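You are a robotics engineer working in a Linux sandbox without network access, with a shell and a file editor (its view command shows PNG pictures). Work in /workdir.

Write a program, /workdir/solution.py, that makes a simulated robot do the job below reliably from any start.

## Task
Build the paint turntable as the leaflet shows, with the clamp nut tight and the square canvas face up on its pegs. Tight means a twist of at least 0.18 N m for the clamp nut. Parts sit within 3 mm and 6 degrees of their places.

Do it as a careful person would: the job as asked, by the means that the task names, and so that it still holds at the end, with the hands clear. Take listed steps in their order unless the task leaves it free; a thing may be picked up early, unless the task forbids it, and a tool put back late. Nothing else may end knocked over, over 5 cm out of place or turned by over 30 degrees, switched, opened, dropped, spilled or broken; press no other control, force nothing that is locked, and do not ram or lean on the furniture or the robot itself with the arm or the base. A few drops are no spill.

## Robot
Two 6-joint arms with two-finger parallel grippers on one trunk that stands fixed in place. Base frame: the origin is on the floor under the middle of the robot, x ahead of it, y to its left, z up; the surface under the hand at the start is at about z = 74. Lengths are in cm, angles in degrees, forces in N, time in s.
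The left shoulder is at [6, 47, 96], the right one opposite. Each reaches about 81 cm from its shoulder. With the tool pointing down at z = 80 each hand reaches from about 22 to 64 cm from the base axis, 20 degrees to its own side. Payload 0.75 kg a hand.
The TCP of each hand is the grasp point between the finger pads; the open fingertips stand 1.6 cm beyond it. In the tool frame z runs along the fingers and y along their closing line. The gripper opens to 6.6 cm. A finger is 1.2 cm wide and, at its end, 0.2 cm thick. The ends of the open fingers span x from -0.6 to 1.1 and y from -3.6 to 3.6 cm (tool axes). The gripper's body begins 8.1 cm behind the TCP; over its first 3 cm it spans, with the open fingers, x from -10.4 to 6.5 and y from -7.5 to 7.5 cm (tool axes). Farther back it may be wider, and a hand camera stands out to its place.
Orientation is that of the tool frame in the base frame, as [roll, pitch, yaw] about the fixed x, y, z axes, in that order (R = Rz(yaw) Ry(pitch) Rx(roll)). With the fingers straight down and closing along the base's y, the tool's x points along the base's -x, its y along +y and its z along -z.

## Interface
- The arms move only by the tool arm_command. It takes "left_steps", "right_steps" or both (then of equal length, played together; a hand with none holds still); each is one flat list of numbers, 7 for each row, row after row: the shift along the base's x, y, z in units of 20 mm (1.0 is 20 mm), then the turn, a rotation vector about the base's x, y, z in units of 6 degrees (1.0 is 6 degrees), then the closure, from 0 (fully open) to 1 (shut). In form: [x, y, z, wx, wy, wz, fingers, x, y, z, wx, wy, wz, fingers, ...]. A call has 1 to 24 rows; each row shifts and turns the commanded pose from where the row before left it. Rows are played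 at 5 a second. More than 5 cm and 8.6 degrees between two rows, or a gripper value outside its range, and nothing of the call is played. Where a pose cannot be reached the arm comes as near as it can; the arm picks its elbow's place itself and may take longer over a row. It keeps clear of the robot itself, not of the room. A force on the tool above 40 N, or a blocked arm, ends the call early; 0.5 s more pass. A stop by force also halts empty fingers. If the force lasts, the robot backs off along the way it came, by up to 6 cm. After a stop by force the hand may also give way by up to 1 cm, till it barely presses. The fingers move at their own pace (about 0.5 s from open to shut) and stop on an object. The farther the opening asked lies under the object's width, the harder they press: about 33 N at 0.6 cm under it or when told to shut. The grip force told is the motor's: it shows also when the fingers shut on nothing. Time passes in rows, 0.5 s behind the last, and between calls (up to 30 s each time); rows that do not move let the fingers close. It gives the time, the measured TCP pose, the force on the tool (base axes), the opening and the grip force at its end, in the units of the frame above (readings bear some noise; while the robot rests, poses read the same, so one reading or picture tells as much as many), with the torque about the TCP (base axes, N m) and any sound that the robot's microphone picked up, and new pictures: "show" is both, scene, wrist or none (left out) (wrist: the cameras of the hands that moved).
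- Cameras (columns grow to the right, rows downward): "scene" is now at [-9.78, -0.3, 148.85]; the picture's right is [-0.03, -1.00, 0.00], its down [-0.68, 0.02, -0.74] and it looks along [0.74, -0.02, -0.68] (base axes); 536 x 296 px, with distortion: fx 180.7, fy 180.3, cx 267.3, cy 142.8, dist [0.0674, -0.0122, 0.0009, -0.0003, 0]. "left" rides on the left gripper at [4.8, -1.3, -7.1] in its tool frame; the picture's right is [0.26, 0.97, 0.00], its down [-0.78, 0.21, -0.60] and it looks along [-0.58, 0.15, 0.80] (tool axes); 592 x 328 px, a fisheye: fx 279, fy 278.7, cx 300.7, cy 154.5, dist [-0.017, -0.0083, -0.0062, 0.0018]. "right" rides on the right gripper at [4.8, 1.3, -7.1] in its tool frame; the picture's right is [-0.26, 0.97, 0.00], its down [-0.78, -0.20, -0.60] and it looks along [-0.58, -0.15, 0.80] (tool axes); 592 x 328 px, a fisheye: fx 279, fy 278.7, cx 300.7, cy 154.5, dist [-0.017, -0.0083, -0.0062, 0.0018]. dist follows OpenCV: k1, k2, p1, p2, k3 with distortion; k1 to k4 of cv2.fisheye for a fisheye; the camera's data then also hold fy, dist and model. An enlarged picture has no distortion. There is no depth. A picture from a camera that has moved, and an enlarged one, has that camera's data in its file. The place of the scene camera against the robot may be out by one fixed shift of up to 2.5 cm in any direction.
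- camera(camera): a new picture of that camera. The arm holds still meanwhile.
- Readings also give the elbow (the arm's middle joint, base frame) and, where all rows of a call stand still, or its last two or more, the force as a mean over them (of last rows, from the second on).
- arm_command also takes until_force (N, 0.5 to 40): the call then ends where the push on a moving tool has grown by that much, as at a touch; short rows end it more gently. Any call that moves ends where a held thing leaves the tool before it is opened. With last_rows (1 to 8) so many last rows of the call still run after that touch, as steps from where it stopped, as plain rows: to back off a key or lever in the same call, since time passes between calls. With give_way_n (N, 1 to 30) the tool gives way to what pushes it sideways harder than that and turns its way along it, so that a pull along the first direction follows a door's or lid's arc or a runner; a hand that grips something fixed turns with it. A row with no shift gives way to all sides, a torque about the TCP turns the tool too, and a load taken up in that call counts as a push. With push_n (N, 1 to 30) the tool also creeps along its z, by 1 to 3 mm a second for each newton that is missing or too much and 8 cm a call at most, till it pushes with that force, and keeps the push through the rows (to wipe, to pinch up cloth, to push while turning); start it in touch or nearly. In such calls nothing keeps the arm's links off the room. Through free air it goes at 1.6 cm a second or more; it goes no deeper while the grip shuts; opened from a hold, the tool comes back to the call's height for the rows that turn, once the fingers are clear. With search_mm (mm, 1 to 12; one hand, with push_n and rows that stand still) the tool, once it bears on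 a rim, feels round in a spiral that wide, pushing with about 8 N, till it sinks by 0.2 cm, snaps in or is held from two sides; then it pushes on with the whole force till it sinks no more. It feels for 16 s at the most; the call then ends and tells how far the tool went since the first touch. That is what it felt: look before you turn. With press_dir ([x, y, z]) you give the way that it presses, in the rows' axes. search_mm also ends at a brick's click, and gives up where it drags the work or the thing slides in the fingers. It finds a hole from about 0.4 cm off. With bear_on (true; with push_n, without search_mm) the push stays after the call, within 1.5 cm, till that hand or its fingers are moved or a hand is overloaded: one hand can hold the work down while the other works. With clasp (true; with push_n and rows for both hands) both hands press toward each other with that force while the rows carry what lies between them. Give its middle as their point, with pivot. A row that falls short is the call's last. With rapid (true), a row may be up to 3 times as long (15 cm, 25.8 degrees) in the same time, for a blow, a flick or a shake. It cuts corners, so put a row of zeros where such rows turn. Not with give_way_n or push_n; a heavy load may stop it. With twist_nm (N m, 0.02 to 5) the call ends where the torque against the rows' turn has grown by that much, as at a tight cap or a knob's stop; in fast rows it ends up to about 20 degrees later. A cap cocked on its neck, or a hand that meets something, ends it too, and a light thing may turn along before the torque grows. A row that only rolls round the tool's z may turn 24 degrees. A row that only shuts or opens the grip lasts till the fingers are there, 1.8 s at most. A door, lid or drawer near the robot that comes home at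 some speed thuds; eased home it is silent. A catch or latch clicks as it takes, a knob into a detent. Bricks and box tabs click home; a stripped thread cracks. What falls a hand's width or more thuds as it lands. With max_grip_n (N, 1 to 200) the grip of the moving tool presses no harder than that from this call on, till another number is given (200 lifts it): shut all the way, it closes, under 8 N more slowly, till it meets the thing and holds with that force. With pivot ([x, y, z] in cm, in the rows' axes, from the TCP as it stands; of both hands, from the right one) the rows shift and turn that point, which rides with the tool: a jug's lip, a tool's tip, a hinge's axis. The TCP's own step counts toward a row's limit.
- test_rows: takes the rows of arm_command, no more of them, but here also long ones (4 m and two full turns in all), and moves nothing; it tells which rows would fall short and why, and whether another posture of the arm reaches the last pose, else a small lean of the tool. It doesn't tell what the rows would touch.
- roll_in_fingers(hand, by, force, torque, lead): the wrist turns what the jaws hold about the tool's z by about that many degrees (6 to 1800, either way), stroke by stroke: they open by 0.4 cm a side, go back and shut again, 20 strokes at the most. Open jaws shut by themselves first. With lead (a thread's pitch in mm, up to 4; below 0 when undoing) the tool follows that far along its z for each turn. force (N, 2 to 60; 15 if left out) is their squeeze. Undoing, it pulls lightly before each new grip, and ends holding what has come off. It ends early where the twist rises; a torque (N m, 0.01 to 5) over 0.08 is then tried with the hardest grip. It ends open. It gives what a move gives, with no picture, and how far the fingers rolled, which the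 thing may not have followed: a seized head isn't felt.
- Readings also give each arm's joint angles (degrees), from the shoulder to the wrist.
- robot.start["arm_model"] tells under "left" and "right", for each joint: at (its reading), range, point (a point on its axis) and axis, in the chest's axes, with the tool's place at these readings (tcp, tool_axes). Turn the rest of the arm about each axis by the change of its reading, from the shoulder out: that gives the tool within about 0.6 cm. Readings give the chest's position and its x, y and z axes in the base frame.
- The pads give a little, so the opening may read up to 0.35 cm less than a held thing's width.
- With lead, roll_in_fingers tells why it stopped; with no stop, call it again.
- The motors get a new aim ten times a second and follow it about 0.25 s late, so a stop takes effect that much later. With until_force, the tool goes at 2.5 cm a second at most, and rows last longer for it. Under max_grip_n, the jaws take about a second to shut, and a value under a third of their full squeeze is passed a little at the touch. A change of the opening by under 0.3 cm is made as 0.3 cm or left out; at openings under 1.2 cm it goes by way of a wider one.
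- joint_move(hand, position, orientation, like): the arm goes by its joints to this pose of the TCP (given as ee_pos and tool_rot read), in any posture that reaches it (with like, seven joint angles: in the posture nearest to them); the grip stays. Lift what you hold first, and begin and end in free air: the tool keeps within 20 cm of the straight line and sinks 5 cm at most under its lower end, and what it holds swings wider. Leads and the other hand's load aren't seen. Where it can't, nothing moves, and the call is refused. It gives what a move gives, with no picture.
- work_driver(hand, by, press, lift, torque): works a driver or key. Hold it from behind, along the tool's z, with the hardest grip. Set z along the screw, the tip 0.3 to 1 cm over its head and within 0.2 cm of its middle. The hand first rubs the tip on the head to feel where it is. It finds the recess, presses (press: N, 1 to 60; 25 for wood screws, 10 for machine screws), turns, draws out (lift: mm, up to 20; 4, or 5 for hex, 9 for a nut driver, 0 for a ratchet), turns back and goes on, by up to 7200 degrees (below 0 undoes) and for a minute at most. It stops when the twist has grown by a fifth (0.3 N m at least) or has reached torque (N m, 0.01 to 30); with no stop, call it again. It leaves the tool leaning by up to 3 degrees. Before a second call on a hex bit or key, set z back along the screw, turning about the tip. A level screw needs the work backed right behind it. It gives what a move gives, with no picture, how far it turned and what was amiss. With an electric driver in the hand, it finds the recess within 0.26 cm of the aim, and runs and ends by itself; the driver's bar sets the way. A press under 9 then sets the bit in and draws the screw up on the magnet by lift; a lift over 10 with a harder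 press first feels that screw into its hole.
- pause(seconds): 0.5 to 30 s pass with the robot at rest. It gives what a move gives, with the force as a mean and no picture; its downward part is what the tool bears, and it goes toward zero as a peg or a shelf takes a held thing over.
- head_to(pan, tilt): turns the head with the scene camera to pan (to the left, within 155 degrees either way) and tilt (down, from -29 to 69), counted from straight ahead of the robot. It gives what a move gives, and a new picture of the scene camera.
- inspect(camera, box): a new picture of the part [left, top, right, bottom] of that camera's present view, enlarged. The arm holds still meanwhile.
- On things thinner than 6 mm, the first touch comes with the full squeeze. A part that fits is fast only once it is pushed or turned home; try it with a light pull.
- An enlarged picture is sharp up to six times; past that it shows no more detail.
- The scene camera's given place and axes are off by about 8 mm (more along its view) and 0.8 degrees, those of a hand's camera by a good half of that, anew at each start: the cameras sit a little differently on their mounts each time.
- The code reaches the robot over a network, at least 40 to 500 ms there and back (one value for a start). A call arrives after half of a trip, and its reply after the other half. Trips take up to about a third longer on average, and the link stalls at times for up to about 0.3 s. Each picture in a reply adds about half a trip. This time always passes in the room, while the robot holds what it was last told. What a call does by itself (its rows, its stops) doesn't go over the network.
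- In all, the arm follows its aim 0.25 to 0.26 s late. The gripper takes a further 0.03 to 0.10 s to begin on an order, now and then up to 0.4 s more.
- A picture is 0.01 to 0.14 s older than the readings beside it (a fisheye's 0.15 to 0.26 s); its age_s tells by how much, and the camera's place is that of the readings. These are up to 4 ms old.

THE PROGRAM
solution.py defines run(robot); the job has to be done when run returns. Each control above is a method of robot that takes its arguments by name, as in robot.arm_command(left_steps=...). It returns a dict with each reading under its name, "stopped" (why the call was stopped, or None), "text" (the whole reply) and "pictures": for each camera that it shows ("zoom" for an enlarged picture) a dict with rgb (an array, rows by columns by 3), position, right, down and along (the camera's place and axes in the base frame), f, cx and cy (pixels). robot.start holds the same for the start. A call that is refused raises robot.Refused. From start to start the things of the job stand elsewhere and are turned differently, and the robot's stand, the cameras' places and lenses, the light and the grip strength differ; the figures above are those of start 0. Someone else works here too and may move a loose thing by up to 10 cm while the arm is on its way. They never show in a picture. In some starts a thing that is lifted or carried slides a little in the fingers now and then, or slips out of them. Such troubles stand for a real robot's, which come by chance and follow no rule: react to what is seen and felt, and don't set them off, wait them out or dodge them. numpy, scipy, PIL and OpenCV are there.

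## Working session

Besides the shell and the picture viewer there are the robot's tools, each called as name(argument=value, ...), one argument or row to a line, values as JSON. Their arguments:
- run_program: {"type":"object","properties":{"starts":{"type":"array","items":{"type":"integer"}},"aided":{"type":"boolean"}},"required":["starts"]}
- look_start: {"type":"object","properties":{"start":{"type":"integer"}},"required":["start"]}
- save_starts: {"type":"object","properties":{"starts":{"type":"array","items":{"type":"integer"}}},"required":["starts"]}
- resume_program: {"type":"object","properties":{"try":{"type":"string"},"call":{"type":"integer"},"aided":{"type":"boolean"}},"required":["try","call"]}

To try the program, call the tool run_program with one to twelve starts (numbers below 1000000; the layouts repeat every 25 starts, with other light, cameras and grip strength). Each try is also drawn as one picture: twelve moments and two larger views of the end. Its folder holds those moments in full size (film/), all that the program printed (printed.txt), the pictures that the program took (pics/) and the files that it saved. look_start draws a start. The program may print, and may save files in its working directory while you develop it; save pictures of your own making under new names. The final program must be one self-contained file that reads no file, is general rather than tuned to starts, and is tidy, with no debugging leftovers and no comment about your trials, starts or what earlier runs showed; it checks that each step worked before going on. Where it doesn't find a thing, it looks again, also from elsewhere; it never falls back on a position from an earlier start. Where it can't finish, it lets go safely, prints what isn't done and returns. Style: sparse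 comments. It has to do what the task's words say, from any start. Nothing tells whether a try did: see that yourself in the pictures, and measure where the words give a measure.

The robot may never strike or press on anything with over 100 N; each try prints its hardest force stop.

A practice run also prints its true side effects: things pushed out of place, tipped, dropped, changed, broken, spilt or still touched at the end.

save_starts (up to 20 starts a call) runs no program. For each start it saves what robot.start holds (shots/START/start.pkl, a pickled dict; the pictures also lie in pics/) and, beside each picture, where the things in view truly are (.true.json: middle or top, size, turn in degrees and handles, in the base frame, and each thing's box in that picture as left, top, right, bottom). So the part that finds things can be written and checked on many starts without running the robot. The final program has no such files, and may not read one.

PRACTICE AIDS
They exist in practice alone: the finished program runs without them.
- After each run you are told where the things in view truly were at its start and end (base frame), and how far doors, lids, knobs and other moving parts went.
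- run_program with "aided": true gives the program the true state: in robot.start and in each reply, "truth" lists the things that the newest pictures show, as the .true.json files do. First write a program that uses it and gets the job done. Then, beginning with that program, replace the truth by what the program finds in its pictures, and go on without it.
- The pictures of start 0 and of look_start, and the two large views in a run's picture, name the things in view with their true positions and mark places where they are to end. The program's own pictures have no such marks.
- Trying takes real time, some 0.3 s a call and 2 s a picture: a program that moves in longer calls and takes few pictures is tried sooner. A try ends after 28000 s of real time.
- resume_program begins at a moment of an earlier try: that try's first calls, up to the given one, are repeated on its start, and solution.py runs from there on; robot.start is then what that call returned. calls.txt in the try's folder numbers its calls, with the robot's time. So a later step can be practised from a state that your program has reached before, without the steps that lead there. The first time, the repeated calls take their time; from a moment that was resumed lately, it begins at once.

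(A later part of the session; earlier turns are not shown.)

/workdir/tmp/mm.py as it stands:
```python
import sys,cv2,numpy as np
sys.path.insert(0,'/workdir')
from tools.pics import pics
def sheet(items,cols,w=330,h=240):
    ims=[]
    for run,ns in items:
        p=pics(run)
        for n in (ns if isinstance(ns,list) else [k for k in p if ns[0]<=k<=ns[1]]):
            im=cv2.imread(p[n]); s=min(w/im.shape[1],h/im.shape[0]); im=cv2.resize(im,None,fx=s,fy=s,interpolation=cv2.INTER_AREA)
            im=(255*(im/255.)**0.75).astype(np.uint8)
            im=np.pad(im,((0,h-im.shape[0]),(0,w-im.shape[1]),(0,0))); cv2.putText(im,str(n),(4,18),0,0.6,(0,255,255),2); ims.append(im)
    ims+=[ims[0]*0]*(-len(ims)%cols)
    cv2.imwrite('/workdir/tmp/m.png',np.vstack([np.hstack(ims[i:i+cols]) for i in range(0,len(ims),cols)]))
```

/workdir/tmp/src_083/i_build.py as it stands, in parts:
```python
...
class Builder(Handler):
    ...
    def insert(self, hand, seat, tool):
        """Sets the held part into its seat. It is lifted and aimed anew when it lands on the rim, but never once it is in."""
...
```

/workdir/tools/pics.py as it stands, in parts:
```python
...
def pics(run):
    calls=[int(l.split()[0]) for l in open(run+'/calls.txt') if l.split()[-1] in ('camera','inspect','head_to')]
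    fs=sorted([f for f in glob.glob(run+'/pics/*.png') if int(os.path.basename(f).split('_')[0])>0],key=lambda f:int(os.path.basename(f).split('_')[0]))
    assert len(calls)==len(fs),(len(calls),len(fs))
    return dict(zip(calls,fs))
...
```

View /workdir/tmp/m.png

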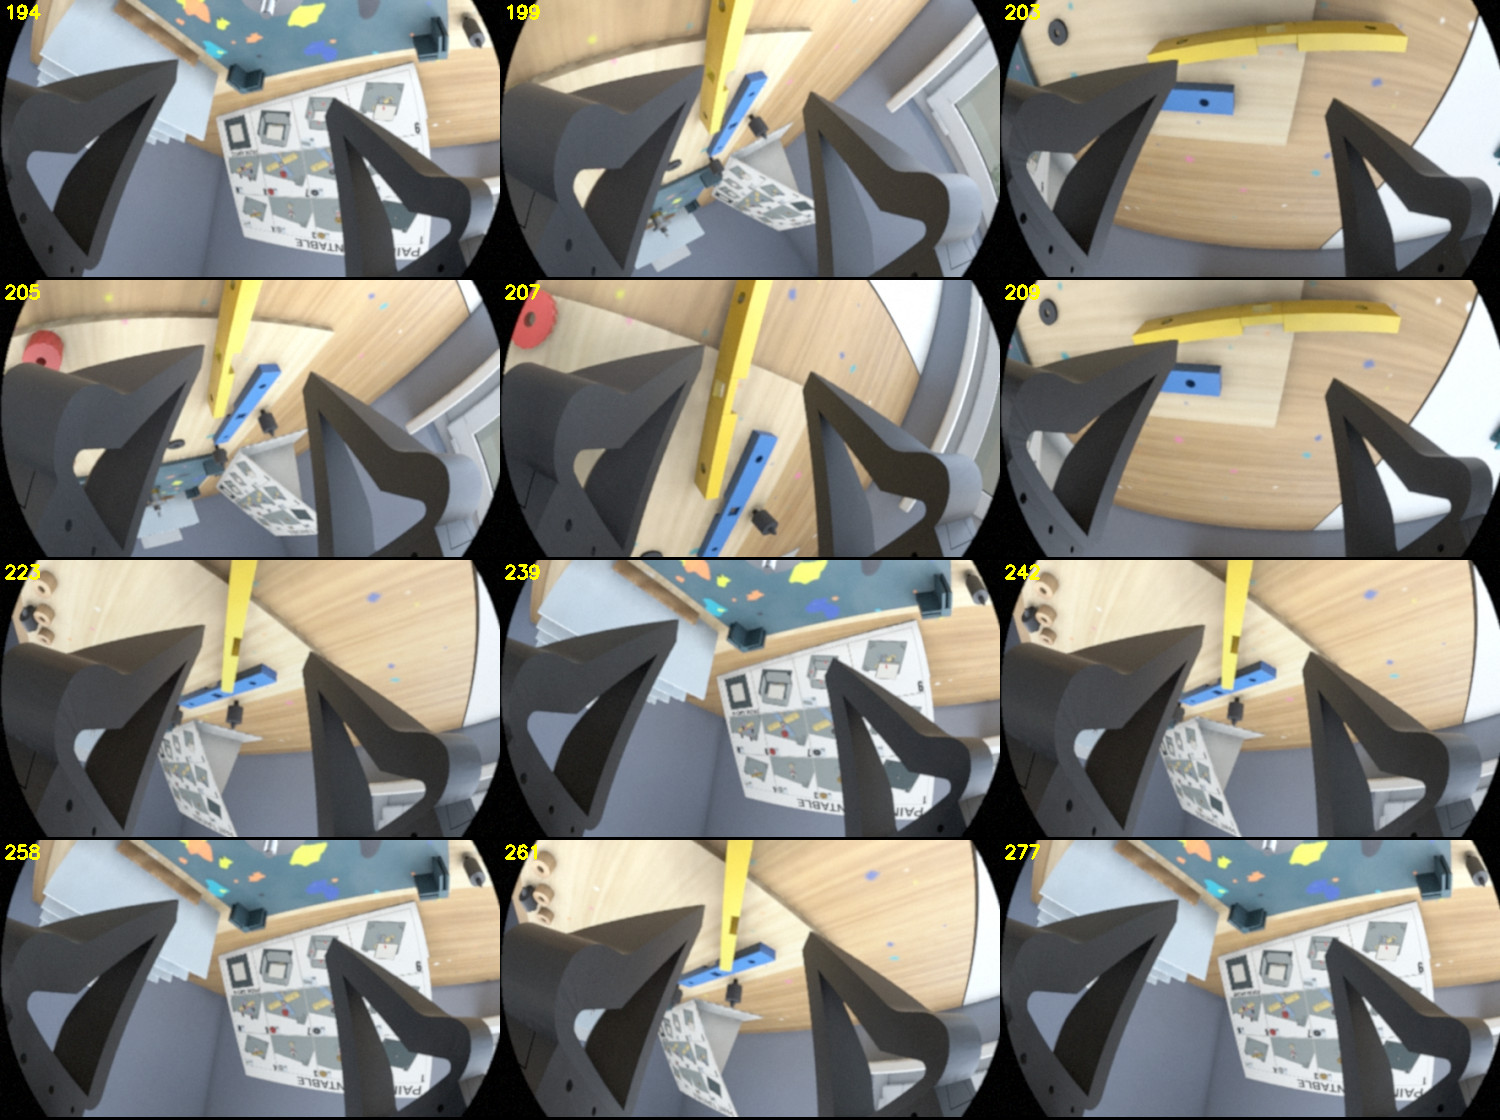

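```bash
cd /workdir && sed -n 192,226p runs/083_start270/calls.txt | awk '{printf "%s:%s:%s ", $1, $2, $4}'; echo; python - <<'EOF'
import sys; sys.path.insert(0,'tmp')
from mm import *
p=pics('runs/083_start270')
ks=[k for k in p if 'zoom' in p[k] and 55<k<85]
print([(k,p[k].split('/')[-1]) for k in p if k<100])
print([(k,p[k].split('/')[-1]) for k in p if 190<k<226])
EOF
ls runs/083_start270/film
```

```text
192:428.6:inspect 193:435.4:arm_command 194:435.9:camera 195:436.7:inspect 196:443.6:arm_command 197:449.4:arm_command 198:450.5:arm_command 199:451.0:camera 200:458.4:arm_command 201:464.2:arm_command 202:465.4:arm_command 203:465.9:camera 204:472.5:arm_command 205:473.0:camera 206:479.8:arm_command 207:480.3:camera 208:485.2:arm_command 209:485.6:camera 210:493.1:arm_command 211:495.1:arm_command 212:496.9:arm_command 213:498.7:arm_command 214:500.5:arm_command 215:503.9:arm_command 216:506.3:arm_command 217:511.3:arm_command 218:511.8:inspect 219:514.5:inspect 220:516.1:inspect 221:519.1:inspect 222:525.7:arm_command 223:526.2:camera 224:529.0:pause 225:530.6:arm_command 226:533.0:arm_command 
[(5, '006_scene.png'), (6, '007_zoom.png'), (7, '008_scene.png'), (11, '013_zoom.png'), (14, '017_zoom.png'), (17, '020_zoom.png'), (19, '023_left.png'), (21, '026_left.png'), (23, '029_left.png'), (25, '032_left.png'), (27, '035_left.png'), (32, '042_zoom.png'), (35, '046_zoom.png'), (38, '049_zoom.png'), (40, '052_right.png'), (42, '055_right.png'), (44, '058_right.png'), (46, '061_right.png'), (48, '064_right.png'), (50, '067_zoom.png'), (51, '068_zoom.png'), (52, '069_zoom.png'), (53, '071_zoom.png'), (54, '073_zoom.png'), (56, '077_left.png'), (57, '078_zoom.png'), (59, '080_zoom.png'), (65, '087_zoom.png'), (67, '090_left.png'), (68, '091_zoom.png'), (70, '093_left.png'),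 (71, '094_zoom.png'), (84, '109_left.png'), (85, '110_zoom.png'), (91, '117_left.png'), (92, '118_zoom.png'), (95, '122_right.png'), (96, '123_zoom.png')]
[(191, '228_zoom.png'), (192, '229_zoom.png'), (194, '231_left.png'), (195, '232_zoom.png'), (199, '237_left.png'), (203, '241_left.png'), (205, '243_left.png'), (207, '246_left.png'), (209, '248_left.png'), (218, '258_zoom.png'), (219, '259_zoom.png'), (220, '260_zoom.png'), (221, '261_zoom.png'), (223, '263_left.png')]
00_0s.png
01_36s.png
02_63s.png
03_102s.png
04_135s.png
05_204s.png
06_257s.png
07_361s.png
08_449s.png
09_635s.png
10_746s.png
11_871s.png
```

```bash
cd /workdir && python - <<'EOF'
import sys; sys.path.insert(0,'tmp')
from mm import *
sheet([('runs/083_start270',[51,52,53,54,56,218,219,220,221])],3,500,330)
EOF
```

```text
(no output)
```

View /workdir/tmp/m.png

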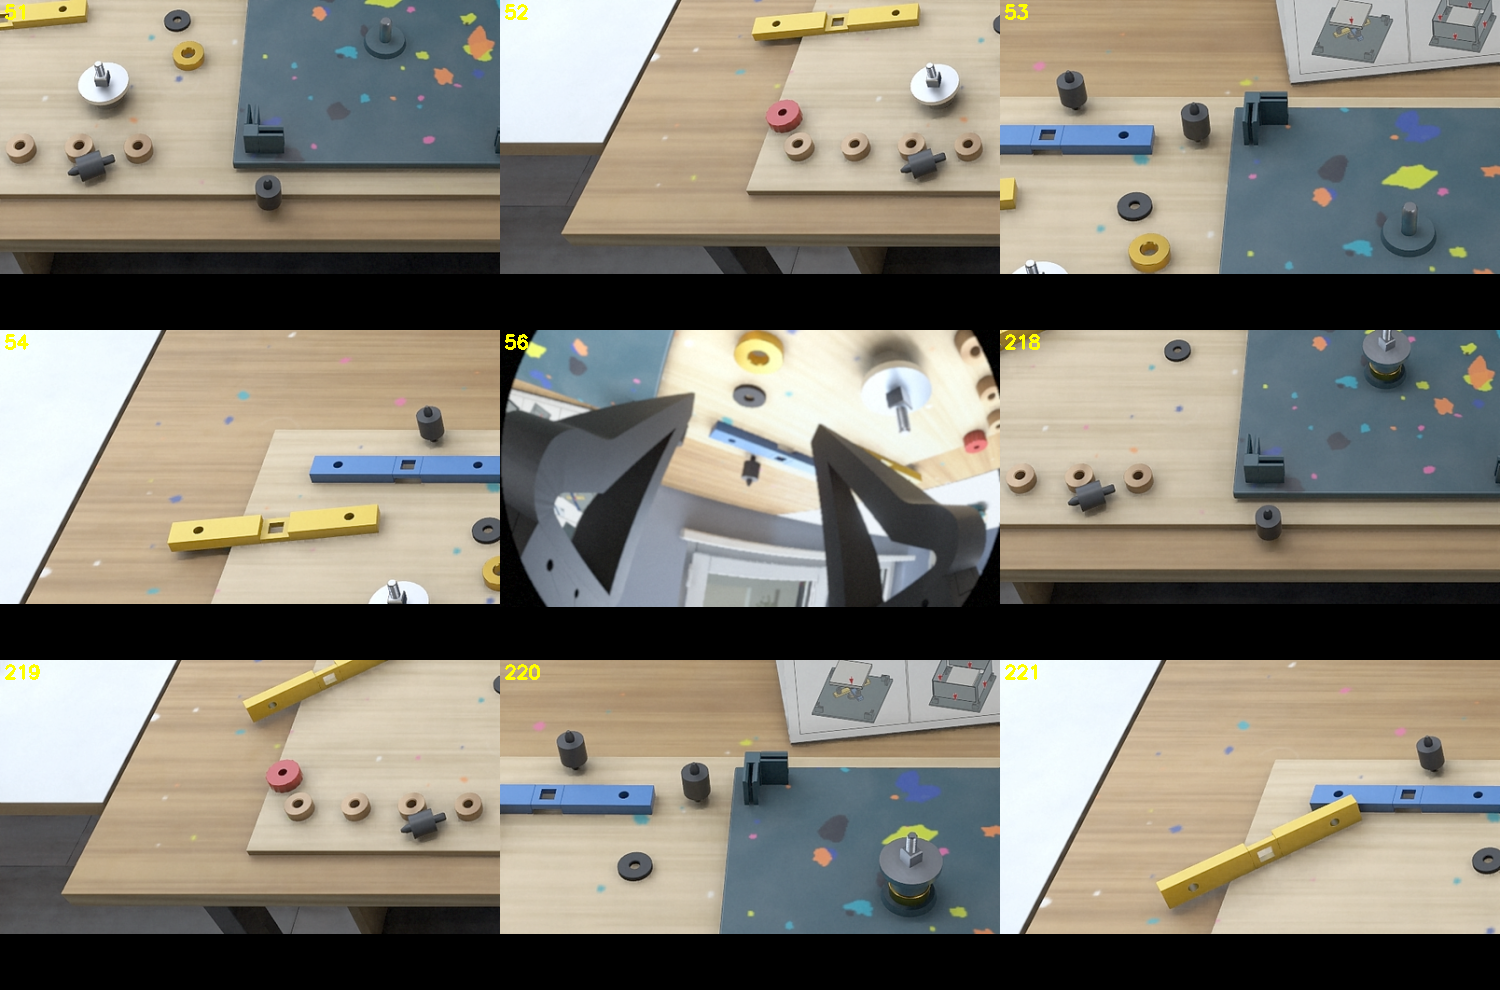

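```bash
cd /workdir && python - <<'EOF'
import sys,json; sys.path.insert(0,'tmp')
from mm import *
p=pics('runs/083_start277')
L=[l.split() for l in open('runs/083_start277/calls.txt')]
print([int(l[0]) for l in L if l[-1]=='pause'])
print([int(l[0]) for l in L if l[-1] not in('pause','arm_command','camera','inspect')])
ks=[k for k in p if k>480 and 'zoom' not in p[k]]
print([(k,p[k].split('_')[-1][0]) for k in ks])
sheet([('runs/083_start270',[k for k in pics('runs/083_start270') if 112<k<180][:30])],6,250,190)
EOF
```

```text
[10, 13, 16, 31, 34, 37, 65, 68, 104, 105, 279, 289, 600, 601, 602, 604, 605, 606, 608, 609, 610, 679, 682, 958, 961, 1041, 1044, 1059, 1062, 1152, 1155, 1179, 1182, 1206, 1209, 1233, 1236, 1260, 1263]
[5]
[(489, 'r'), (492, 'r'), (502, 'r'), (506, 'r'), (509, 'r'), (510, 'r'), (525, 'r'), (537, 'r'), (547, 'r'), (559, 'r'), (567, 'r'), (575, 'r'), (577, 'r'), (588, 'r'), (595, 'r'), (612, 'r'), (616, 'r'), (617, 'r'), (620, 'r'), (631, 'r'), (634, 'r'), (638, 'r'), (642, 'r'), (646, 'l'), (658, 'l'), (662, 'l'), (673, 'l'), (677, 'l'), (686, 'r'), (694, 'l'), (707, 'l'), (716, 'l'), (736, 'l'), (744, 'l'), (748, 'l'), (755, 'r'), (758, 'l'), (771, 'l'), (780, 'l'), (791, 'l'), (795, 'l'), (798, 'l'), (824, 'l'), (852, 'r'), (855, 'l'), (872, 'l'), (880, 'l'), (894, 'l'), (904, 'l'), (909, 'l'), (928, 'l'), (949, 'l'), (956, 'l'), (965, 'r'), (973, 'l'), (976, 'l'), (994, 'l'), (1007, 'l'), (1014, 'l'), (1032, 'l'), (1039, 'l'), (1048, 'r'), (1057, 'l'), (1067, 'r'), (1076, 'l'), (1098, 'l'), (1114, 'l'), (1118, 'l'), (1129, 'l'), (1133, 'l'), (1141, 'r'), (1146, 'r'), (1149, 'l'), (1151, 'l'), (1159, 'r'), (1170, 'r'), (1175, 'r'), (1178, 'l'), (1186, 'r'), (1197, 'r'), (1202, 'r'), (1205, 'l'), (1213, 'r'), (1224, 'r'), (1229, 'r'), (1232, 'l'),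 (1240, 'r'), (1251, 'r'), (1256, 'r'), (1259, 'l')]
```

View /workdir/tmp/m.png

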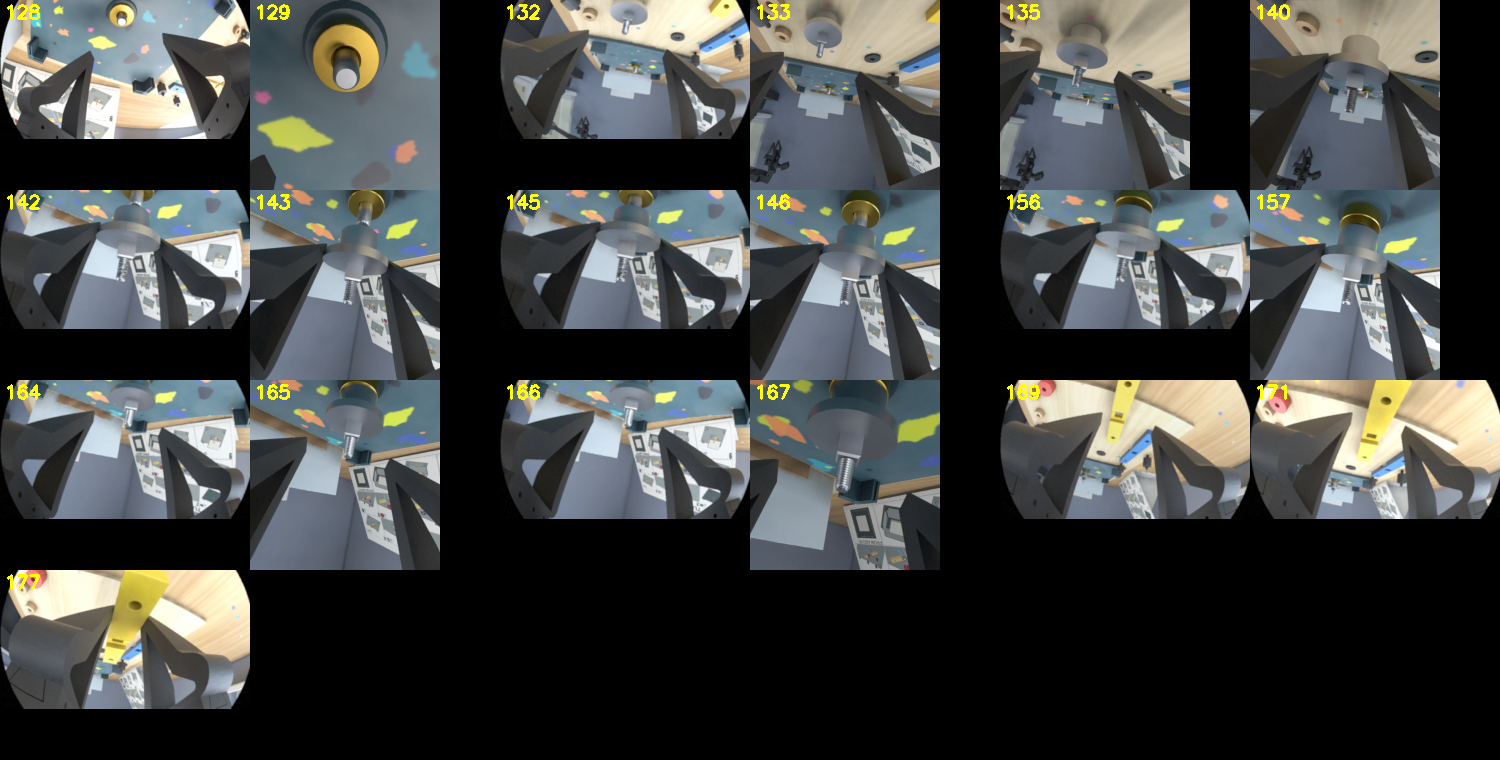

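```bash
cd /workdir && python - <<'EOF'
import sys,json; sys.path.insert(0,'tmp')
from mm import *
p=pics('runs/083_start277')
ks=[k for k in p if 645<k<830 and ('zoom' in p[k] or k in (677,748))]
print(ks)
sheet([('runs/083_start277',ks[:30])],6,250,220)
EOF
```

```text
[647, 649, 655, 659, 663, 674, 677, 678, 684, 688, 689, 690, 691, 692, 695, 697, 704, 708, 717, 737, 745, 748, 749, 759, 761, 768, 772, 781, 792, 796, 799, 801, 811, 814, 825, 827]
```

View /workdir/tmp/m.png

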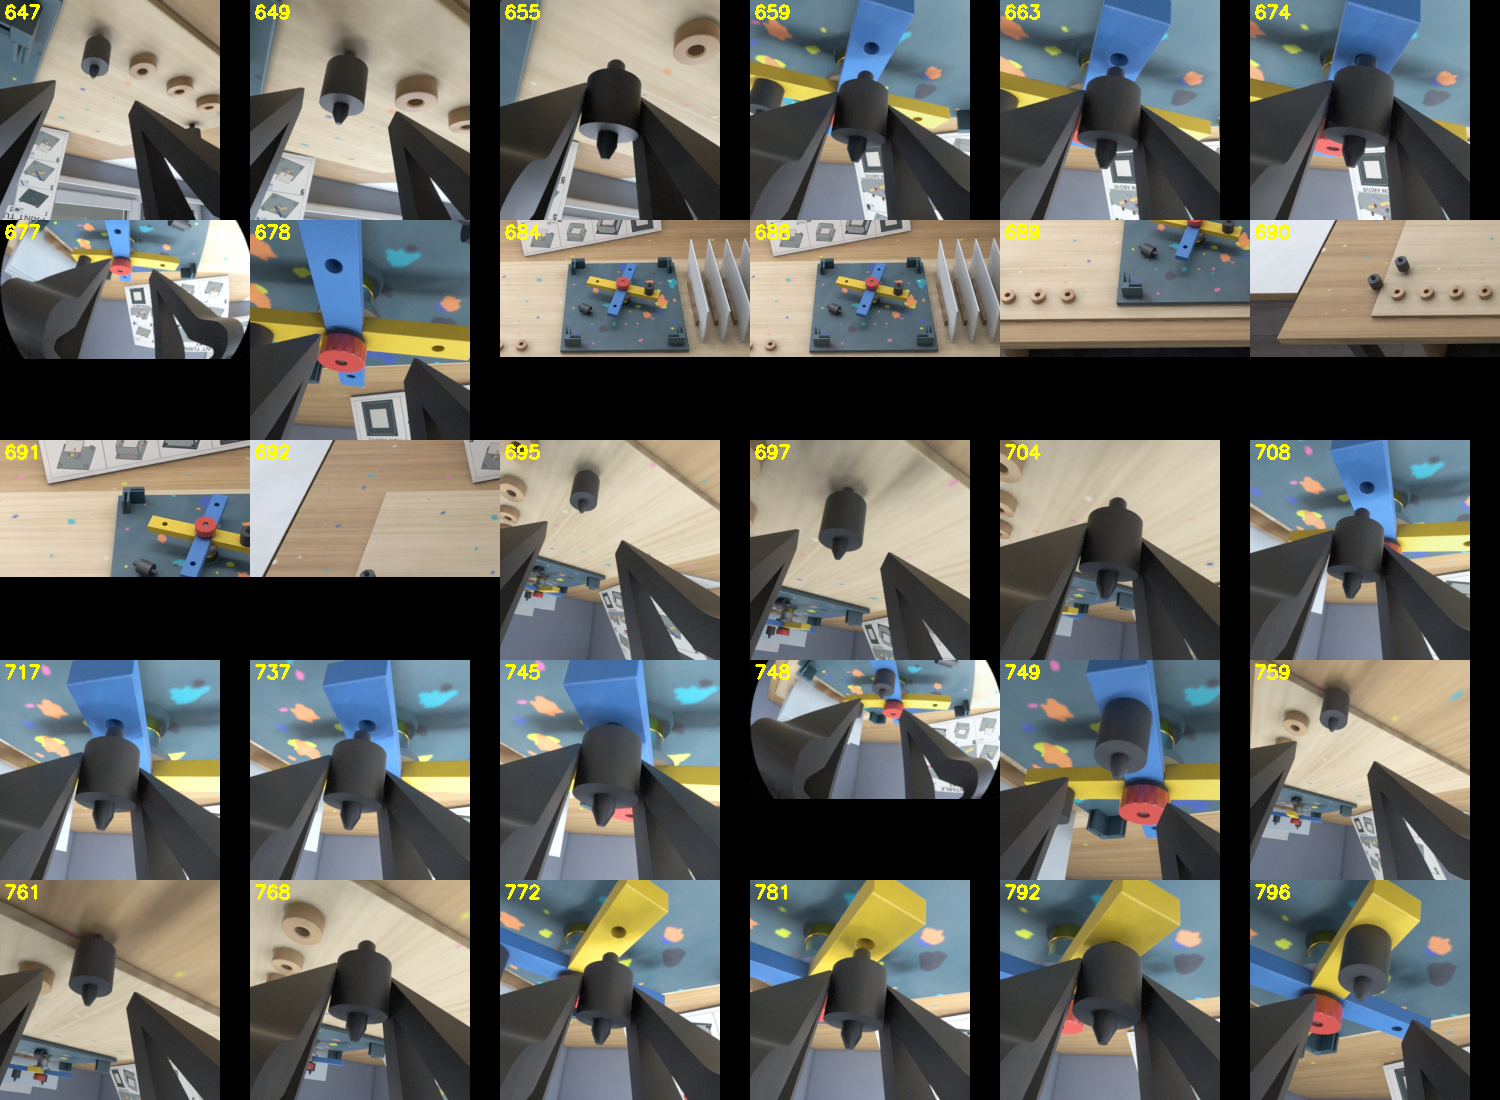

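```bash
cd /workdir && python - <<'EOF'
import sys,json; sys.path.insert(0,'tmp')
from mm import *
p=pics('runs/083_start277')
ks=[k for k in p if 826<k<1062 and ('zoom' in p[k]) and not 965<k<972 and not 1048<k<1056]
print(ks)
sheet([('runs/083_start277',ks[:30])],6,250,220)
EOF
```

```text
[827, 836, 838, 856, 858, 868, 873, 881, 895, 905, 910, 929, 950, 957, 963, 974, 977, 979, 985, 987, 995, 997, 1003, 1008, 1015, 1033, 1040, 1046, 1058]
```

View /workdir/tmp/m.png

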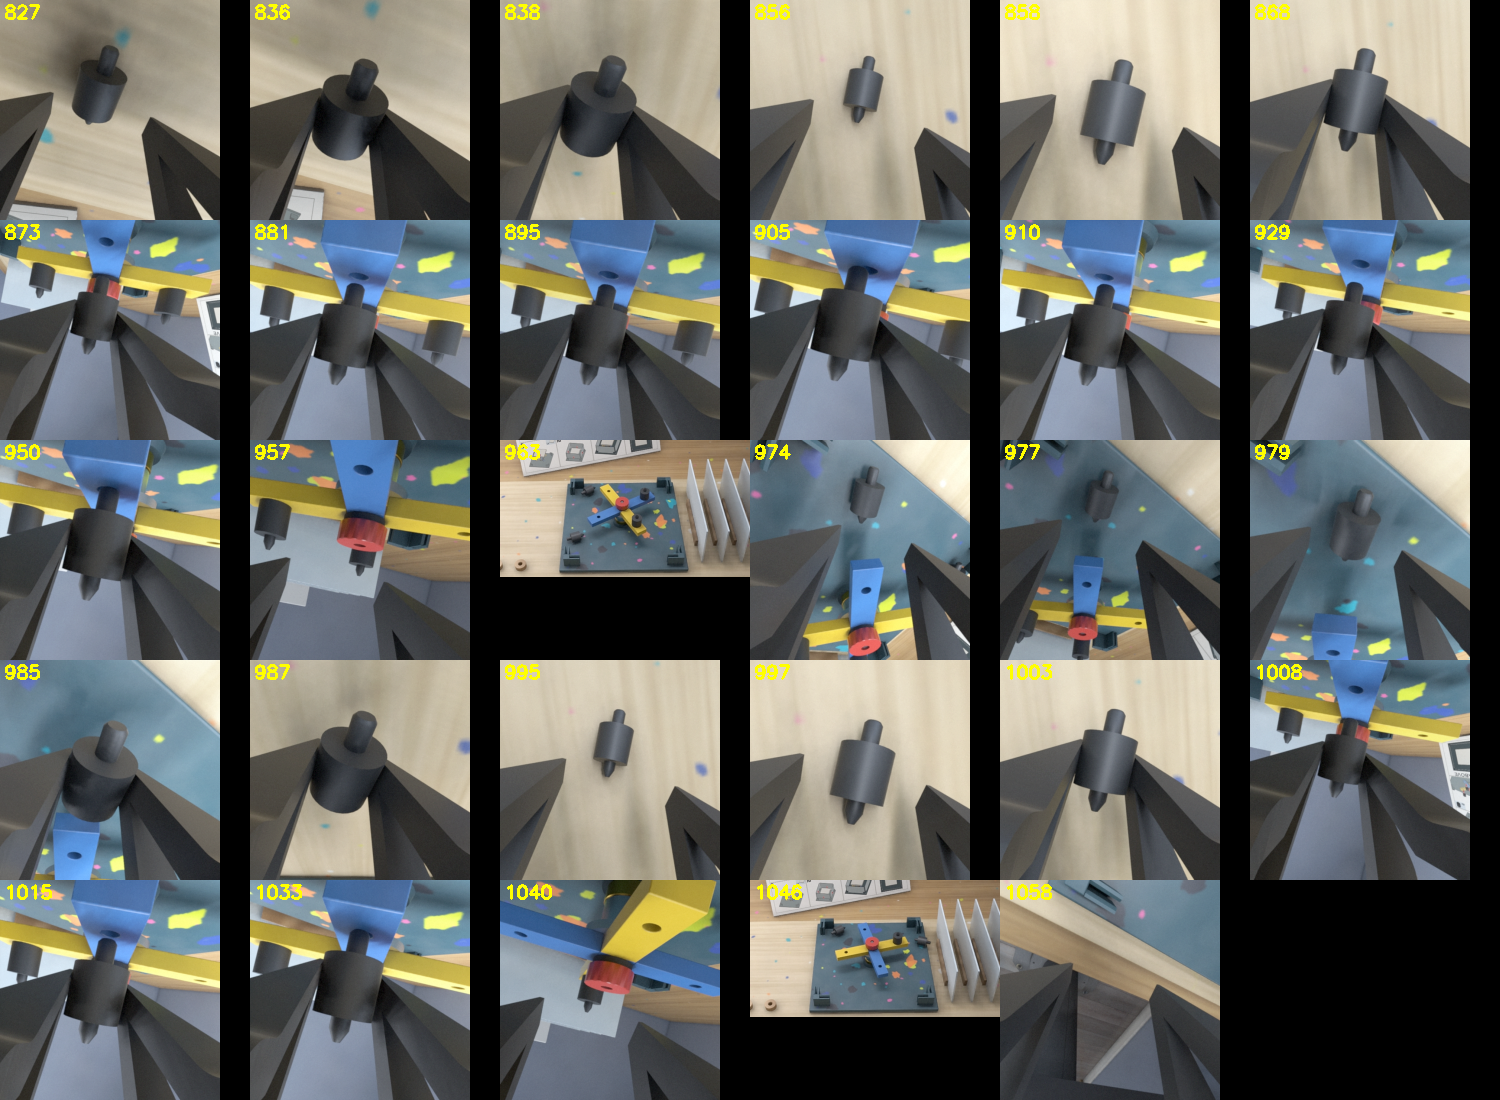

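```bash
cd /workdir && cat dev.py | head -60; sed -n 128,215p src/g_bench.py; cat src/d_vision.py
```

```text
import glob, pickle, sys, json, os
_ns=globals()
for _f in sorted(glob.glob('/workdir/src/*.py')): exec(compile(open(_f).read(),_f,'exec'),_ns)
from tools.mont import mont
np.set_printoptions(precision=2,suppress=True,linewidth=200)
def draw(view,body,T,scale=1,screen=None,im=None,col=(0,255,0),gamma=0.7):
    if im is None:
        im=(255*(view.rgb[...,::-1]/255.)**gamma).astype(np.uint8); im=cv2.resize(np.ascontiguousarray(im),None,fx=scale,fy=scale,interpolation=cv2.INTER_CUBIC)
    if body is None: return im
    t=Trace(view,body,T,3,screen)
    if len(t.uv):
        m=t.misses(T,1.0)[1]
        for u,k in zip(t.uv,m):
            cv2.circle(im,tuple(int(v) for v in ((u+0.5)*scale-0.5)*16),12,col if k>0.3 else (0,0,255),-1,cv2.LINE_AA,4)
    return im
def loadpic(path):
    p=json.load(open(path[:-4]+'.json')); p['rgb']=np.ascontiguousarray(cv2.imread(path)[...,::-1]); return p
def readpose(r,h): return pose(r[h+'_ee_pos'],Rotation.from_euler('xyz',r[h+'_tool_rot'],degrees=True).as_matrix())
from scipy.spatial import cKDTree
def tune(make,x0,obs,sig,rounds=4,reaches=(6,3),sx=0.3,prior=None):
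    """joint fit of model parameters x and the poses; obs=[[views],T,*extra]; make(x,*extra)->body"""
    x=np.array(x0,float); x0=x.copy(); sig=np.asarray(sig,float)
    for it in range(rounds):
        A=np.diag(np.ones(len(x))/np.asarray(sx)**2); g=-A@(x-x0); sc=[]; memo={}
        def mk(k,ex):
            if (k,tuple(ex)) not in memo:
                xx=x.copy()
                if k>=0: xx[k]+=1e-4
                memo[k,tuple(ex)]=make(xx,*ex)
            return memo[k,tuple(ex)]
        def raw(b,eye): return np.vstack([p.edges(eye,b.step) for p in b.pieces]+b.marks)
        for o in obs:
            ex=o[2:] 
            for v in o[0]:
                if hasattr(v,'ex'): v.body=mk(-1,v.ex)
            F=Fit(o[0],mk(-1,getattr(o[0][0],'ex',ex)),o[1],sig,reaches[-1:] if it else reaches,prior=prior); o[1]=F.T; sc.append(F.score)
            Js=[];Ms=[];Ws=[]
            for v in o[0]:
                ex=getattr(v,'ex',ex)
                t=Trace(v,mk(-1,ex),F.T,reaches[0])
                if not len(t.uv): continue
                miss,match=t.misses(F.T,max(0.9,reaches[0]*0.5*0.6**it)); J=t.slopes(F.T); eye=apply(inv(F.T),v.T[:3,3])
                e0=raw(mk(-1,ex),eye); K=[]; i0=cKDTree(e0[:,:3]).query(t.local)[1]
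                for k in range(len(x)):
                    e1=raw(mk(k,ex),eye)
                    dd,i1=cKDTree(e1*[1,1,1,.01,.01,.01]).query(e0[i0]*[1,1,1,.01,.01,.01])
                    d=((v.pixels(apply(F.T,e1[i1,:3]))-t.uv)*t.normal).sum(1)*1e4
                    K.append(np.where(dd<2e-3,d,0))
                Js.append(np.c_[J,np.array(K).T]); Ms.append(miss); Ws.append(match)
            if not Js: continue
            J=np.vstack(Js); m=np.hstack(Ms); w=np.hstack(Ws)
            H=J.T@(J*w[:,None]); b=J.T@(w*m); H[:6,:6]+=np.diag(1/sig**2); b[:6]-=0 if prior is None else offset(F.T,prior)/sig**2
            S=H[6:,:6]@np.linalg.inv(H[:6,:6]); A+=H[6:,6:]-S@H[:6,6:]; g+=b[6:]-S@b[:6]
        x=x+np.linalg.solve(A,g)
    print('x',np.round(x,3).tolist(),'\nsd',np.round(np.sqrt(np.diag(np.linalg.inv(A))),3).tolist(),'\nscore',np.mean(sc))
    return x

import time
class Spy:
    """counts calls; keeps the latest truth"""
        return view

    def find_station(self):
        """Finds base, board, rack and leaflet from the head."""
        for hand in self.hands:
            hand.follow(self.line(hand, hand.read, self.raised(hand, hand.T, 108)))
        self.park()
        for pan, tilt in ((0, 46), (-12, 52), (12, 40)):
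            self.wide = View(self.robot.head_to(pan=pan, tilt=tilt)["pictures"]["scene"])
            guess = bluest_square(self.wide)
            view = self.overview(apply(guess, Block((-20, -47, 0), (20, 47, 6)).corners))
            starts = search(view, STATION, [guess @ spin(a * DEG) for a in range(-8, 9, 2)], lattice(0.4, 3, 3, 2.1), 2, 4)
            fit = max((Fit([view], STATION, T, [2, 2, 2, 0.03, 0.03, 0.03], (6, 3, 3)) for T in starts), key=lambda f: f.score)
            if fit.score > 0.55:
                break
        else:
            raise Trouble("the base was not found")
        self.ground = Ground(level(fit.T, BOARD))
        self.head = self.base @ inv(fit.T) @ self.head
        view = self.overview()
        starts = search(view, LEAFLET_MODEL, [self.base @ pose([26, 0, TABLE - BOARD]) @ spin(a * DEG) for a in range(-24, 25, 3)],
                        lattice(1, 8, 22, 0), 1, 3)
        self.leaflet = max((Fit([view], LEAFLET_MODEL, T, [2, 2, 0.01, 0.001, 0.001, 0.1], (4, 3)) for T in starts),
                           key=lambda f: f.score).T
        self.things = [Thing(WALL, self.base @ T) for T in RACKED_WALLS] + [Thing(CANVAS, self.base @ RACKED_CANVAS)]

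    def find_mount(self, hand):
        """Shows the fingers to their camera before a bright background."""
        for place, yaw in (((-4, 30), 0), ((0, 22), 35), ((-8, 36), -20)):
            T = pose([*apply(self.base, [place[0], place[1] * hand.side, 0])[:2], 100], tool_axes(-hand.side * yaw * DEG, 0))
            self.travel(hand, forward(hand.shoulder, self.raised(hand, T, 100) + hand.zero))
            hand.mount = np.eye(4)
            if hand.find_mount() > 0.55:
                return
        raise Trouble(f"the {hand.name} hand's camera does not find the fingers")

    def sight_station(self, hand):
        """The station's pose in the tool's frame, looked for within all that the arm may be off."""
        view = hand.look()
        eye = pose(view.T[:3, 3])
        poses = [eye @ pose(R=turn(w)) @ inv(eye) @ self.base for w in lattice(3.5 * DEG, *[7.1 * DEG] * 3)[::2]]
        for halves in ((2, 2, 1), (6, 6, 3)):
            starts = search(view, COARSE_STATION, poses, lattice(1.0, *halves), 6, 5)
            fit = max((Fit([view], COARSE_STATION, T, [2, 2, 2, 0.1, 0.1, 0.1], (14, 6)) for T in starts), key=lambda f: f.score)
            fit = Fit([view], STATION, fit.T, [2, 2, 2, 0.1, 0.1, 0.1], (5, 3))
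            if fit.score > 0.55 and fit.count > 500:
                return inv(hand.T) @ fit.T
        return None

    def calibrate(self):
        """Finds what each joint's reading lacks, and the station's true place, from several views of it."""
        sightings = []
        for hand in self.hands:
            self.find_mount(hand)
            for back, aside, height, swivel, lean in ((20, 0, 100, 0, 5), (12, 10, 98, -45, 0), (12, -8, 98, 40, 20),
                                                      (32, 6, 100, -10, 25), (22, -16, 101, 35, 0)):
                way, reach = heading(self.base[:3, 3] - hand.shoulder), np.hypot(*(self.base[:3, 3] - hand.shoulder)[:2])
                place = self.base[:3, 3] - flat(way) * min(back, reach - 33) - flat(way + np.pi / 2) * aside * hand.side
                T = pose([*place[:2], height], tool_axes(way - hand.side * swivel * DEG, lean * DEG))
                self.travel(hand, forward(hand.shoulder, self.raised(hand, T, height) + hand.zero))
                seen = self.sight_station(hand)
                if seen is not None:
                    sightings.append((hand, hand.read, seen))
                    self.adjust(sightings)
            if sum(sighting[0] is hand for sighting in sightings) < 3:
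                raise Trouble(f"the {hand.name} hand's camera does not find the base")
            self.park(hand)

    def adjust(self, sightings):
        def misses(x):
            board = pose([x[0], x[1], BOARD], turn(EZ * x[2]))
            zeros = dict(zip(self.hands, x[3:].reshape(2, 6)))
            errors = [offset(forward(hand.shoulder, q + zeros[hand]) @ seen, board) / np.repeat([0.15, 0.25 * DEG], 3)
                      for hand, q, seen in sightings]
            return np.r_[np.concatenate(errors), x[3:] / (np.tile([1.5, 1.5, 1.5, 3, 3, 5], 2) * DEG), (x[:3] - start[:3]) / [3, 3, 0.03]]

        start = np.r_[self.base[:2, 3], heading(self.base[:3, 0]), self.left.zero, self.right.zero]
        x = least_squares(misses, start, loss="soft_l1", f_scale=2, x_scale="jac").x
        self.left.zero, self.right.zero = x[3:].reshape(2, 6)
        move = pose([x[0], x[1], BOARD], turn(EZ * x[2])) @ inv(self.base)
        self.ground, self.leaflet, self.head = Ground(move @ self.base), move @ self.leaflet, move @ self.head
        for thing in self.things:
            thing.T = move @ thing.T


# ---------------------------------------------------------------- pictures and outline fitting

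class View:
    """A picture; T is the camera's pose as far as it is known, `blind` marks pixels not to be used."""

    def __init__(self, picture):
        self.rgb = np.asarray(picture["rgb"])
        tone = np.float32(255) * (self.rgb.astype(np.float32) / 255) ** np.float32(0.7)
        self.tone = cv2.GaussianBlur(tone, (0, 0), 0.8)
        axes = np.array([picture["right"], picture["down"], picture["along"]], float).T
        self.T = pose(picture["position"], turn(rotvec(axes)))
        self.f = np.array([picture["f"], picture.get("fy", picture["f"])], float)
        self.centre = np.array([picture["cx"], picture["cy"]], float)
        self.model, self.dist = picture.get("model"), picture.get("dist")
        self.height, self.width = self.rgb.shape[:2]
        self.maps, self.body, self.screen, self.whole = {}, None, None, self
        self.blind = np.zeros((self.height, self.width), np.uint8)
        if self.model == "fisheye":
            self.centre -= 0.5
            v, u = np.mgrid[:self.height, :self.width]
            self.blind[np.hypot(u - self.width / 2, v - self.height / 2) > 0.48 * self.width] = 1

    def project(self, P):
        """Pixels of points given in the camera's axes."""
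        if self.model == "fisheye":
            r = np.maximum(np.hypot(P[..., 0], P[..., 1]), 1e-9)
            t = np.minimum(np.arctan2(r, P[..., 2]), 1.35)
            k, s = self.dist, t * t
            xy = P[..., :2] * (t * (1 + s * (k[0] + s * (k[1] + s * (k[2] + s * k[3])))) / r)[..., None]
        else:
            xy = P[..., :2] / np.maximum(P[..., 2:], 1e-3)
            if self.model:
                s = np.minimum((xy ** 2).sum(-1, keepdims=True), 3.5)
                xy = xy * (1 + s * (self.dist[0] + s * self.dist[1]))
        return self.centre + self.f * xy

    def pixels(self, points):
        return self.project(apply(inv(self.T), points))

    def usable(self, uv, margin=2):
        inside = ((uv >= margin) & (uv <= [self.width - 1 - margin, self.height - 1 - margin])).all(-1)
        at = np.where(inside[..., None], np.rint(uv), 0).astype(int)
        return inside & (self.blind[at[..., 1], at[..., 0]] == 0)

    def sample(self, image, uv):
        uv = uv.astype(np.float32)
        return cv2.remap(image, uv[..., 0], uv[..., 1], cv2.INTER_LINEAR, borderMode=cv2.BORDER_REPLICATE)


class Trace:
    """A body's outline laid over a picture, with the picture's edges found across it."""

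    def __init__(self, view, body, T, reach, screen=None):
        eye = view.T[:3, 3]
        edges = body.edges(apply(inv(T), eye))
        world = moved(T, edges)
        self.all = len(edges)
        uv = view.pixels(world[:, :3])
        keep = view.usable(uv) & ((world[:, :3] - eye) @ view.T[:3, 2] > 1)
        for other in filter(None, (screen, view.screen)):
            keep &= ~other.hides(world[:, :3], eye)
        self.view, self.local, world, self.uv = view, edges[keep, :3], world[keep], uv[keep]
        along = view.pixels(world[:, :3] + 0.01 * world[:, 3:]) - self.uv
        self.span, along = np.linalg.norm(along, axis=1), unit(along)
        self.normal = along[:, ::-1] * [1, -1]
        self.shift, self.strength = np.zeros((2, len(along), 4))
        if len(along):
            self.find_edges(along, reach)

    def find_edges(self, along, reach):
        ticks = np.arange(-reach - 2, reach + 3)
        line = self.uv[:, None] + self.normal[:, None] * ticks[:, None]
        colour = sum(self.view.sample(self.view.tone, line + k * along[:, None]) for k in (-1.5, 0, 1.5)) / 3
        slope = np.linalg.norm(colour[:, 2:] - colour[:, :-2], axis=2) / 2
        a, b, c = slope[:, :-2], slope[:, 1:-1], slope[:, 2:]
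        peak = np.where((b > a) & (b >= c) & self.view.usable(line[:, 2:-2], 0), b, 0)
        where = ticks[2:-2] + 0.5 * (a - c) / np.minimum(a - 2 * b + c, -1e-6)
        best = np.argsort(-peak, axis=1)[:, :4]
        self.shift = np.take_along_axis(where, best, 1)
        peak = np.maximum(np.take_along_axis(peak, best, 1) - 1.0, 0)
        self.strength = peak ** 2 / (peak ** 2 + 9.0)

    def across(self, T):
        return ((self.view.pixels(apply(T, self.local)) - self.uv) * self.normal).sum(1)

    def misses(self, T, spread):
        """For each point the distance to its likeliest edge, and how well that edge matches."""
        gap = self.shift - self.across(T)[:, None]
        match = self.strength * np.exp(-0.5 * (gap / spread) ** 2)
        best = match.argmax(1)[:, None]
        return np.take_along_axis(gap, best, 1)[:, 0], np.take_along_axis(match, best, 1)[:, 0]

    def slopes(self, T):
        now = self.across(T)
        return np.array([self.across(nudged(T, x)) - now for x in np.eye(6) * 1e-4]).T * 1e4


class Fit:
    """The pose T at which a body's outline best matches the pictures, held near `prior` by `sigma`.

    `score` is the share of the outline that matches, `evidence` also grows with its length in the pictures.
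    """

    def __init__(self, views, body, start, sigma, reaches=(10, 4), prior=None, screen=None):
        self.T, self.score, self.count, self.seen, self.evidence = start, 0.0, 0, 0.0, -np.inf
        prior = start if prior is None else prior
        sigma = np.asarray(sigma, float)
        held = np.diag(1 / sigma ** 2) if sigma.ndim == 1 else np.linalg.inv(sigma)
        self.cov = np.linalg.inv(held)
        for reach in reaches:
            traces = [Trace(view, view.body or body, self.T, reach, screen) for view in views]
            whole = sum(t.all for t in traces)
            traces = [t for t in traces if len(t.uv)]
            if sum(len(t.uv) for t in traces) < 12:
                self.score, self.count = 0.0, 0
                return
            J = np.vstack([t.slopes(self.T) for t in traces])
            for spread in np.maximum(reach * np.array([0.6, 0.5, 0.4, 0.3, 0.25, 0.2]), 0.8):
                miss, match = np.hstack([t.misses(self.T, spread) for t in traces])
                weight = match / (2 * spread) ** 2
                normal = J.T @ (J * weight[:, None]) + held
                self.T = nudged(self.T, np.linalg.solve(normal, J.T @ (weight * miss) - held @ offset(self.T, prior)))
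        self.cov = np.linalg.inv(normal)
        match = np.hstack([t.misses(self.T, 1.0)[1] for t in traces])
        self.score, self.count, self.seen = match.mean(), len(match), len(match) / whole
        self.evidence = (match - 0.3) @ np.hstack([t.span for t in traces])


def edge_maps(view, slack):
    """For eight directions, how clearly an edge runs across that direction near each pixel."""
    if slack not in view.maps:
        gx, gy = (cv2.Sobel(view.tone, cv2.CV_32F, a, 1 - a, ksize=3) / 8 for a in (1, 0))
        xx, xy, yy = (cv2.blur((a * b).sum(2), (3, 3)) for a, b in ((gx, gx), (gx, gy), (gy, gy)))
        disc = cv2.getStructuringElement(cv2.MORPH_ELLIPSE, (2 * slack + 1,) * 2)
        maps = []
        for k in range(8):
            c, s = np.float32(np.cos(k * np.pi / 4)), np.float32(np.sin(k * np.pi / 4))
            aligned = np.maximum((xx - yy) * c + 2 * xy * s - 0.6 * (xx + yy), 0) * 2.5
            clear = aligned / (aligned + 25)
            maps.append(0.7 * cv2.dilate(clear, disc) + 0.3 * cv2.blur(clear, (slack + 1 | 1,) * 2))
        view.maps[slack] = np.where(view.blind, 0.25, np.array(maps))
    return view.maps[slack]


def search(view, body, poses, shifts, slack, keep=3, screen=None):
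    """The best few of `poses` moved by any of `shifts`, by how much of the outline falls on edges."""
    maps, eye, found = edge_maps(view, slack), view.T[:3, 3], []
    for T in poses:
        world = moved(T, body.edges(apply(inv(T), eye)))
        for other in filter(None, (screen, view.screen)):
            world = world[~other.hides(world[:, :3], eye)]
        world = world[::len(world) // 150 + 1]
        if not len(world):
            continue
        along = view.pixels(world[:, :3] + 0.01 * world[:, 3:]) - view.pixels(world[:, :3])
        bins = np.rint(np.arctan2(-along[:, 0], along[:, 1]) / (np.pi / 8)).astype(int) % 8
        uv = np.rint(view.pixels(world[None, :, :3] + shifts[:, None])).astype(int)
        at = np.clip(uv, 0, [view.width - 1, view.height - 1])
        score = np.where((at == uv).all(2), maps[bins, at[..., 1], at[..., 0]], 0.2).mean(1)
        for _ in range(keep):
            best = score.argmax()
            found.append((score[best], shifted(T, shifts[best])))
            score[np.abs(uv[:, ::8] - uv[best, ::8]).mean((1, 2)) < slack] = 0
    return [T for _, T in sorted(found, key=lambda item: -item[0])[:keep]]


def lattice(step, *halves):
    return np.array(list(itertools.product(*[step * np.arange(-int(h / step), int(h / step) + 1) for h in halves])))
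```

save_starts(
  starts=[242,249,256,263,270,277,214,228,235,207],
)

```text
shots/242: start.pkl, pics/000_scene.true.json, pics/000_right.true.json, pics/000_left.true.json
shots/249: start.pkl, pics/000_scene.true.json, pics/000_right.true.json, pics/000_left.true.json
shots/256: start.pkl, pics/000_scene.true.json, pics/000_right.true.json, pics/000_left.true.json
shots/263: start.pkl, pics/000_scene.true.json, pics/000_right.true.json, pics/000_left.true.json
shots/270: start.pkl, pics/000_scene.true.json, pics/000_right.true.json, pics/000_left.true.json
shots/277: start.pkl, pics/000_scene.true.json, pics/000_right.true.json, pics/000_left.true.json
shots/214: start.pkl, pics/000_scene.true.json, pics/000_right.true.json, pics/000_left.true.json
shots/228: start.pkl, pics/000_scene.true.json, pics/000_right.true.json, pics/000_left.true.json
shots/235: start.pkl, pics/000_scene.true.json, pics/000_right.true.json, pics/000_left.true.json
shots/207: start.pkl, pics/000_scene.true.json, pics/000_right.true.json, pics/000_left.true.json
```

```bash
cd /workdir && cat src/j_nut.py | head -50
```

```text
# ---------------------------------------------------------------- the clamp nut

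QUARTER = np.pi / 2
PITCH, TIGHT = 0.125, 0.29
PUSHER, CRANK_LEVEL, CRANK_RADIUS, CRANK_RISE = np.array([0.2, 0, 0.3]), 5.9, 7.2, 3.3
SWEPT_MODEL = Solid([Round(HUB_SEAT + FLANGE, HUB_SEAT + FLANGE + ARM_HEIGHT, ARM_HALF + 0.2)])
Push = collections.namedtuple("Push", "home lean swivel roll end")


class Fitter(Builder):

    def sight_part(self, hand, seat, highest):
        """A part as it hangs at its seat, and how high."""
        kind, place = seat.kind, self.place_of(seat)
        part = lattice(2.5, 2.5, 2.5, 0) + kind.middle if kind.long else kind.solid.bounds.corners * 1.2
        wide, near = hand.look(), hand.look(np.vstack([apply(shifted(place, EZ * z), part) for z in (-0.5, highest)]))
        self.check_base(hand, [wide])
        if self.on_rotor:
            self.check_rotor(hand, [wide, near], 20 * DEG)
        place, views = self.place_of(seat), [wide, near] if kind.long else [near]
        screen = Group(self.rotor_bodies() + [(HAND_MODEL, self.other(hand).T)])
        shifts = np.array([EZ * z for z in np.arange(-0.1, highest, 0.05)])
        starts = [place] + search(near, kind.solid, [place], shifts, int(near.f[0] / 150) + 1, 3, screen)
        sigma = play(place, place, [0.03, 0.03, 1.0, 0.05, 0.05, 0.03])
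        fit = max((Fit(views, kind.solid, T, sigma, (int(near.f[0] / 100) + 4, 4), place, screen) for T in starts), key=lambda f: f.score)
        self.last_view = near  #dev
        return Thing(kind, fit.T, fit.score, True), fit.T[2, 3] - place[2, 3]

    def crank_pose(self, push, angle, rise=0.0, out=0.0):
        """The pusher at an angle round the spindle; it leans the more the farther that is from its shoulder."""
        lean = push.lean + 0.6 * push.lean * (1 - np.cos(angle - push.home))
        R = tool_axes(push.home + np.pi + push.swivel, lean) @ about_z(push.roll)
        return pose(apply(self.anchor, (CRANK_LEVEL + rise) * EZ) + (CRANK_RADIUS + out) * flat(angle) - R @ PUSHER, R)

    def crankings(self, holder, hand, nut):
        """Ways for one hand to hold the nut while the other pushes the arms round: cost, grip and push."""
        still, grips, pushes = self.standing() + self.lying(), [], []
        for G, S in itertools.product(NUT.grasps[-4:], NUT.turns):
            joints = [holder.joints(shifted(nut @ S @ G, way)) for way in (0 * EZ, 4 * EZ)]
            strain = max(holder.strain(q) for q in joints)
            if strain < 1 and self.room(holder, joints, holder.shape(4.4), still + [(SWEPT_MODEL, self.base)])[0].min() > 0.05:
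                grips.append((2 * strain, nut @ S @ G))
        home, shape = heading(hand.shoulder - self.base[:3, 3]), hand.shape(0.0)
        for lean, swivel, roll, end in itertools.product(range(20, 51, 5), (-25, -10, 0, 10, 25), (0, -90, 90, -130, 130), (25, 45, 60, 75)):
            push = Push(home, lean * DEG, swivel * DEG, roll * DEG, home + end * DEG)
            joints = [hand.joints(self.crank_pose(push, push.end - a * DEG, rise)) for a in range(0, 121, 30) for rise in (0, CRANK_RISE)]
            strain = max(hand.strain(q) for q in joints)
            if strain < 1:
                pushes.append((2 * strain + max(70 + swivel - end, 0) / 50, push, joints))
        for cost, push, joints in sorted(pushes, key=first)[:150]:
```

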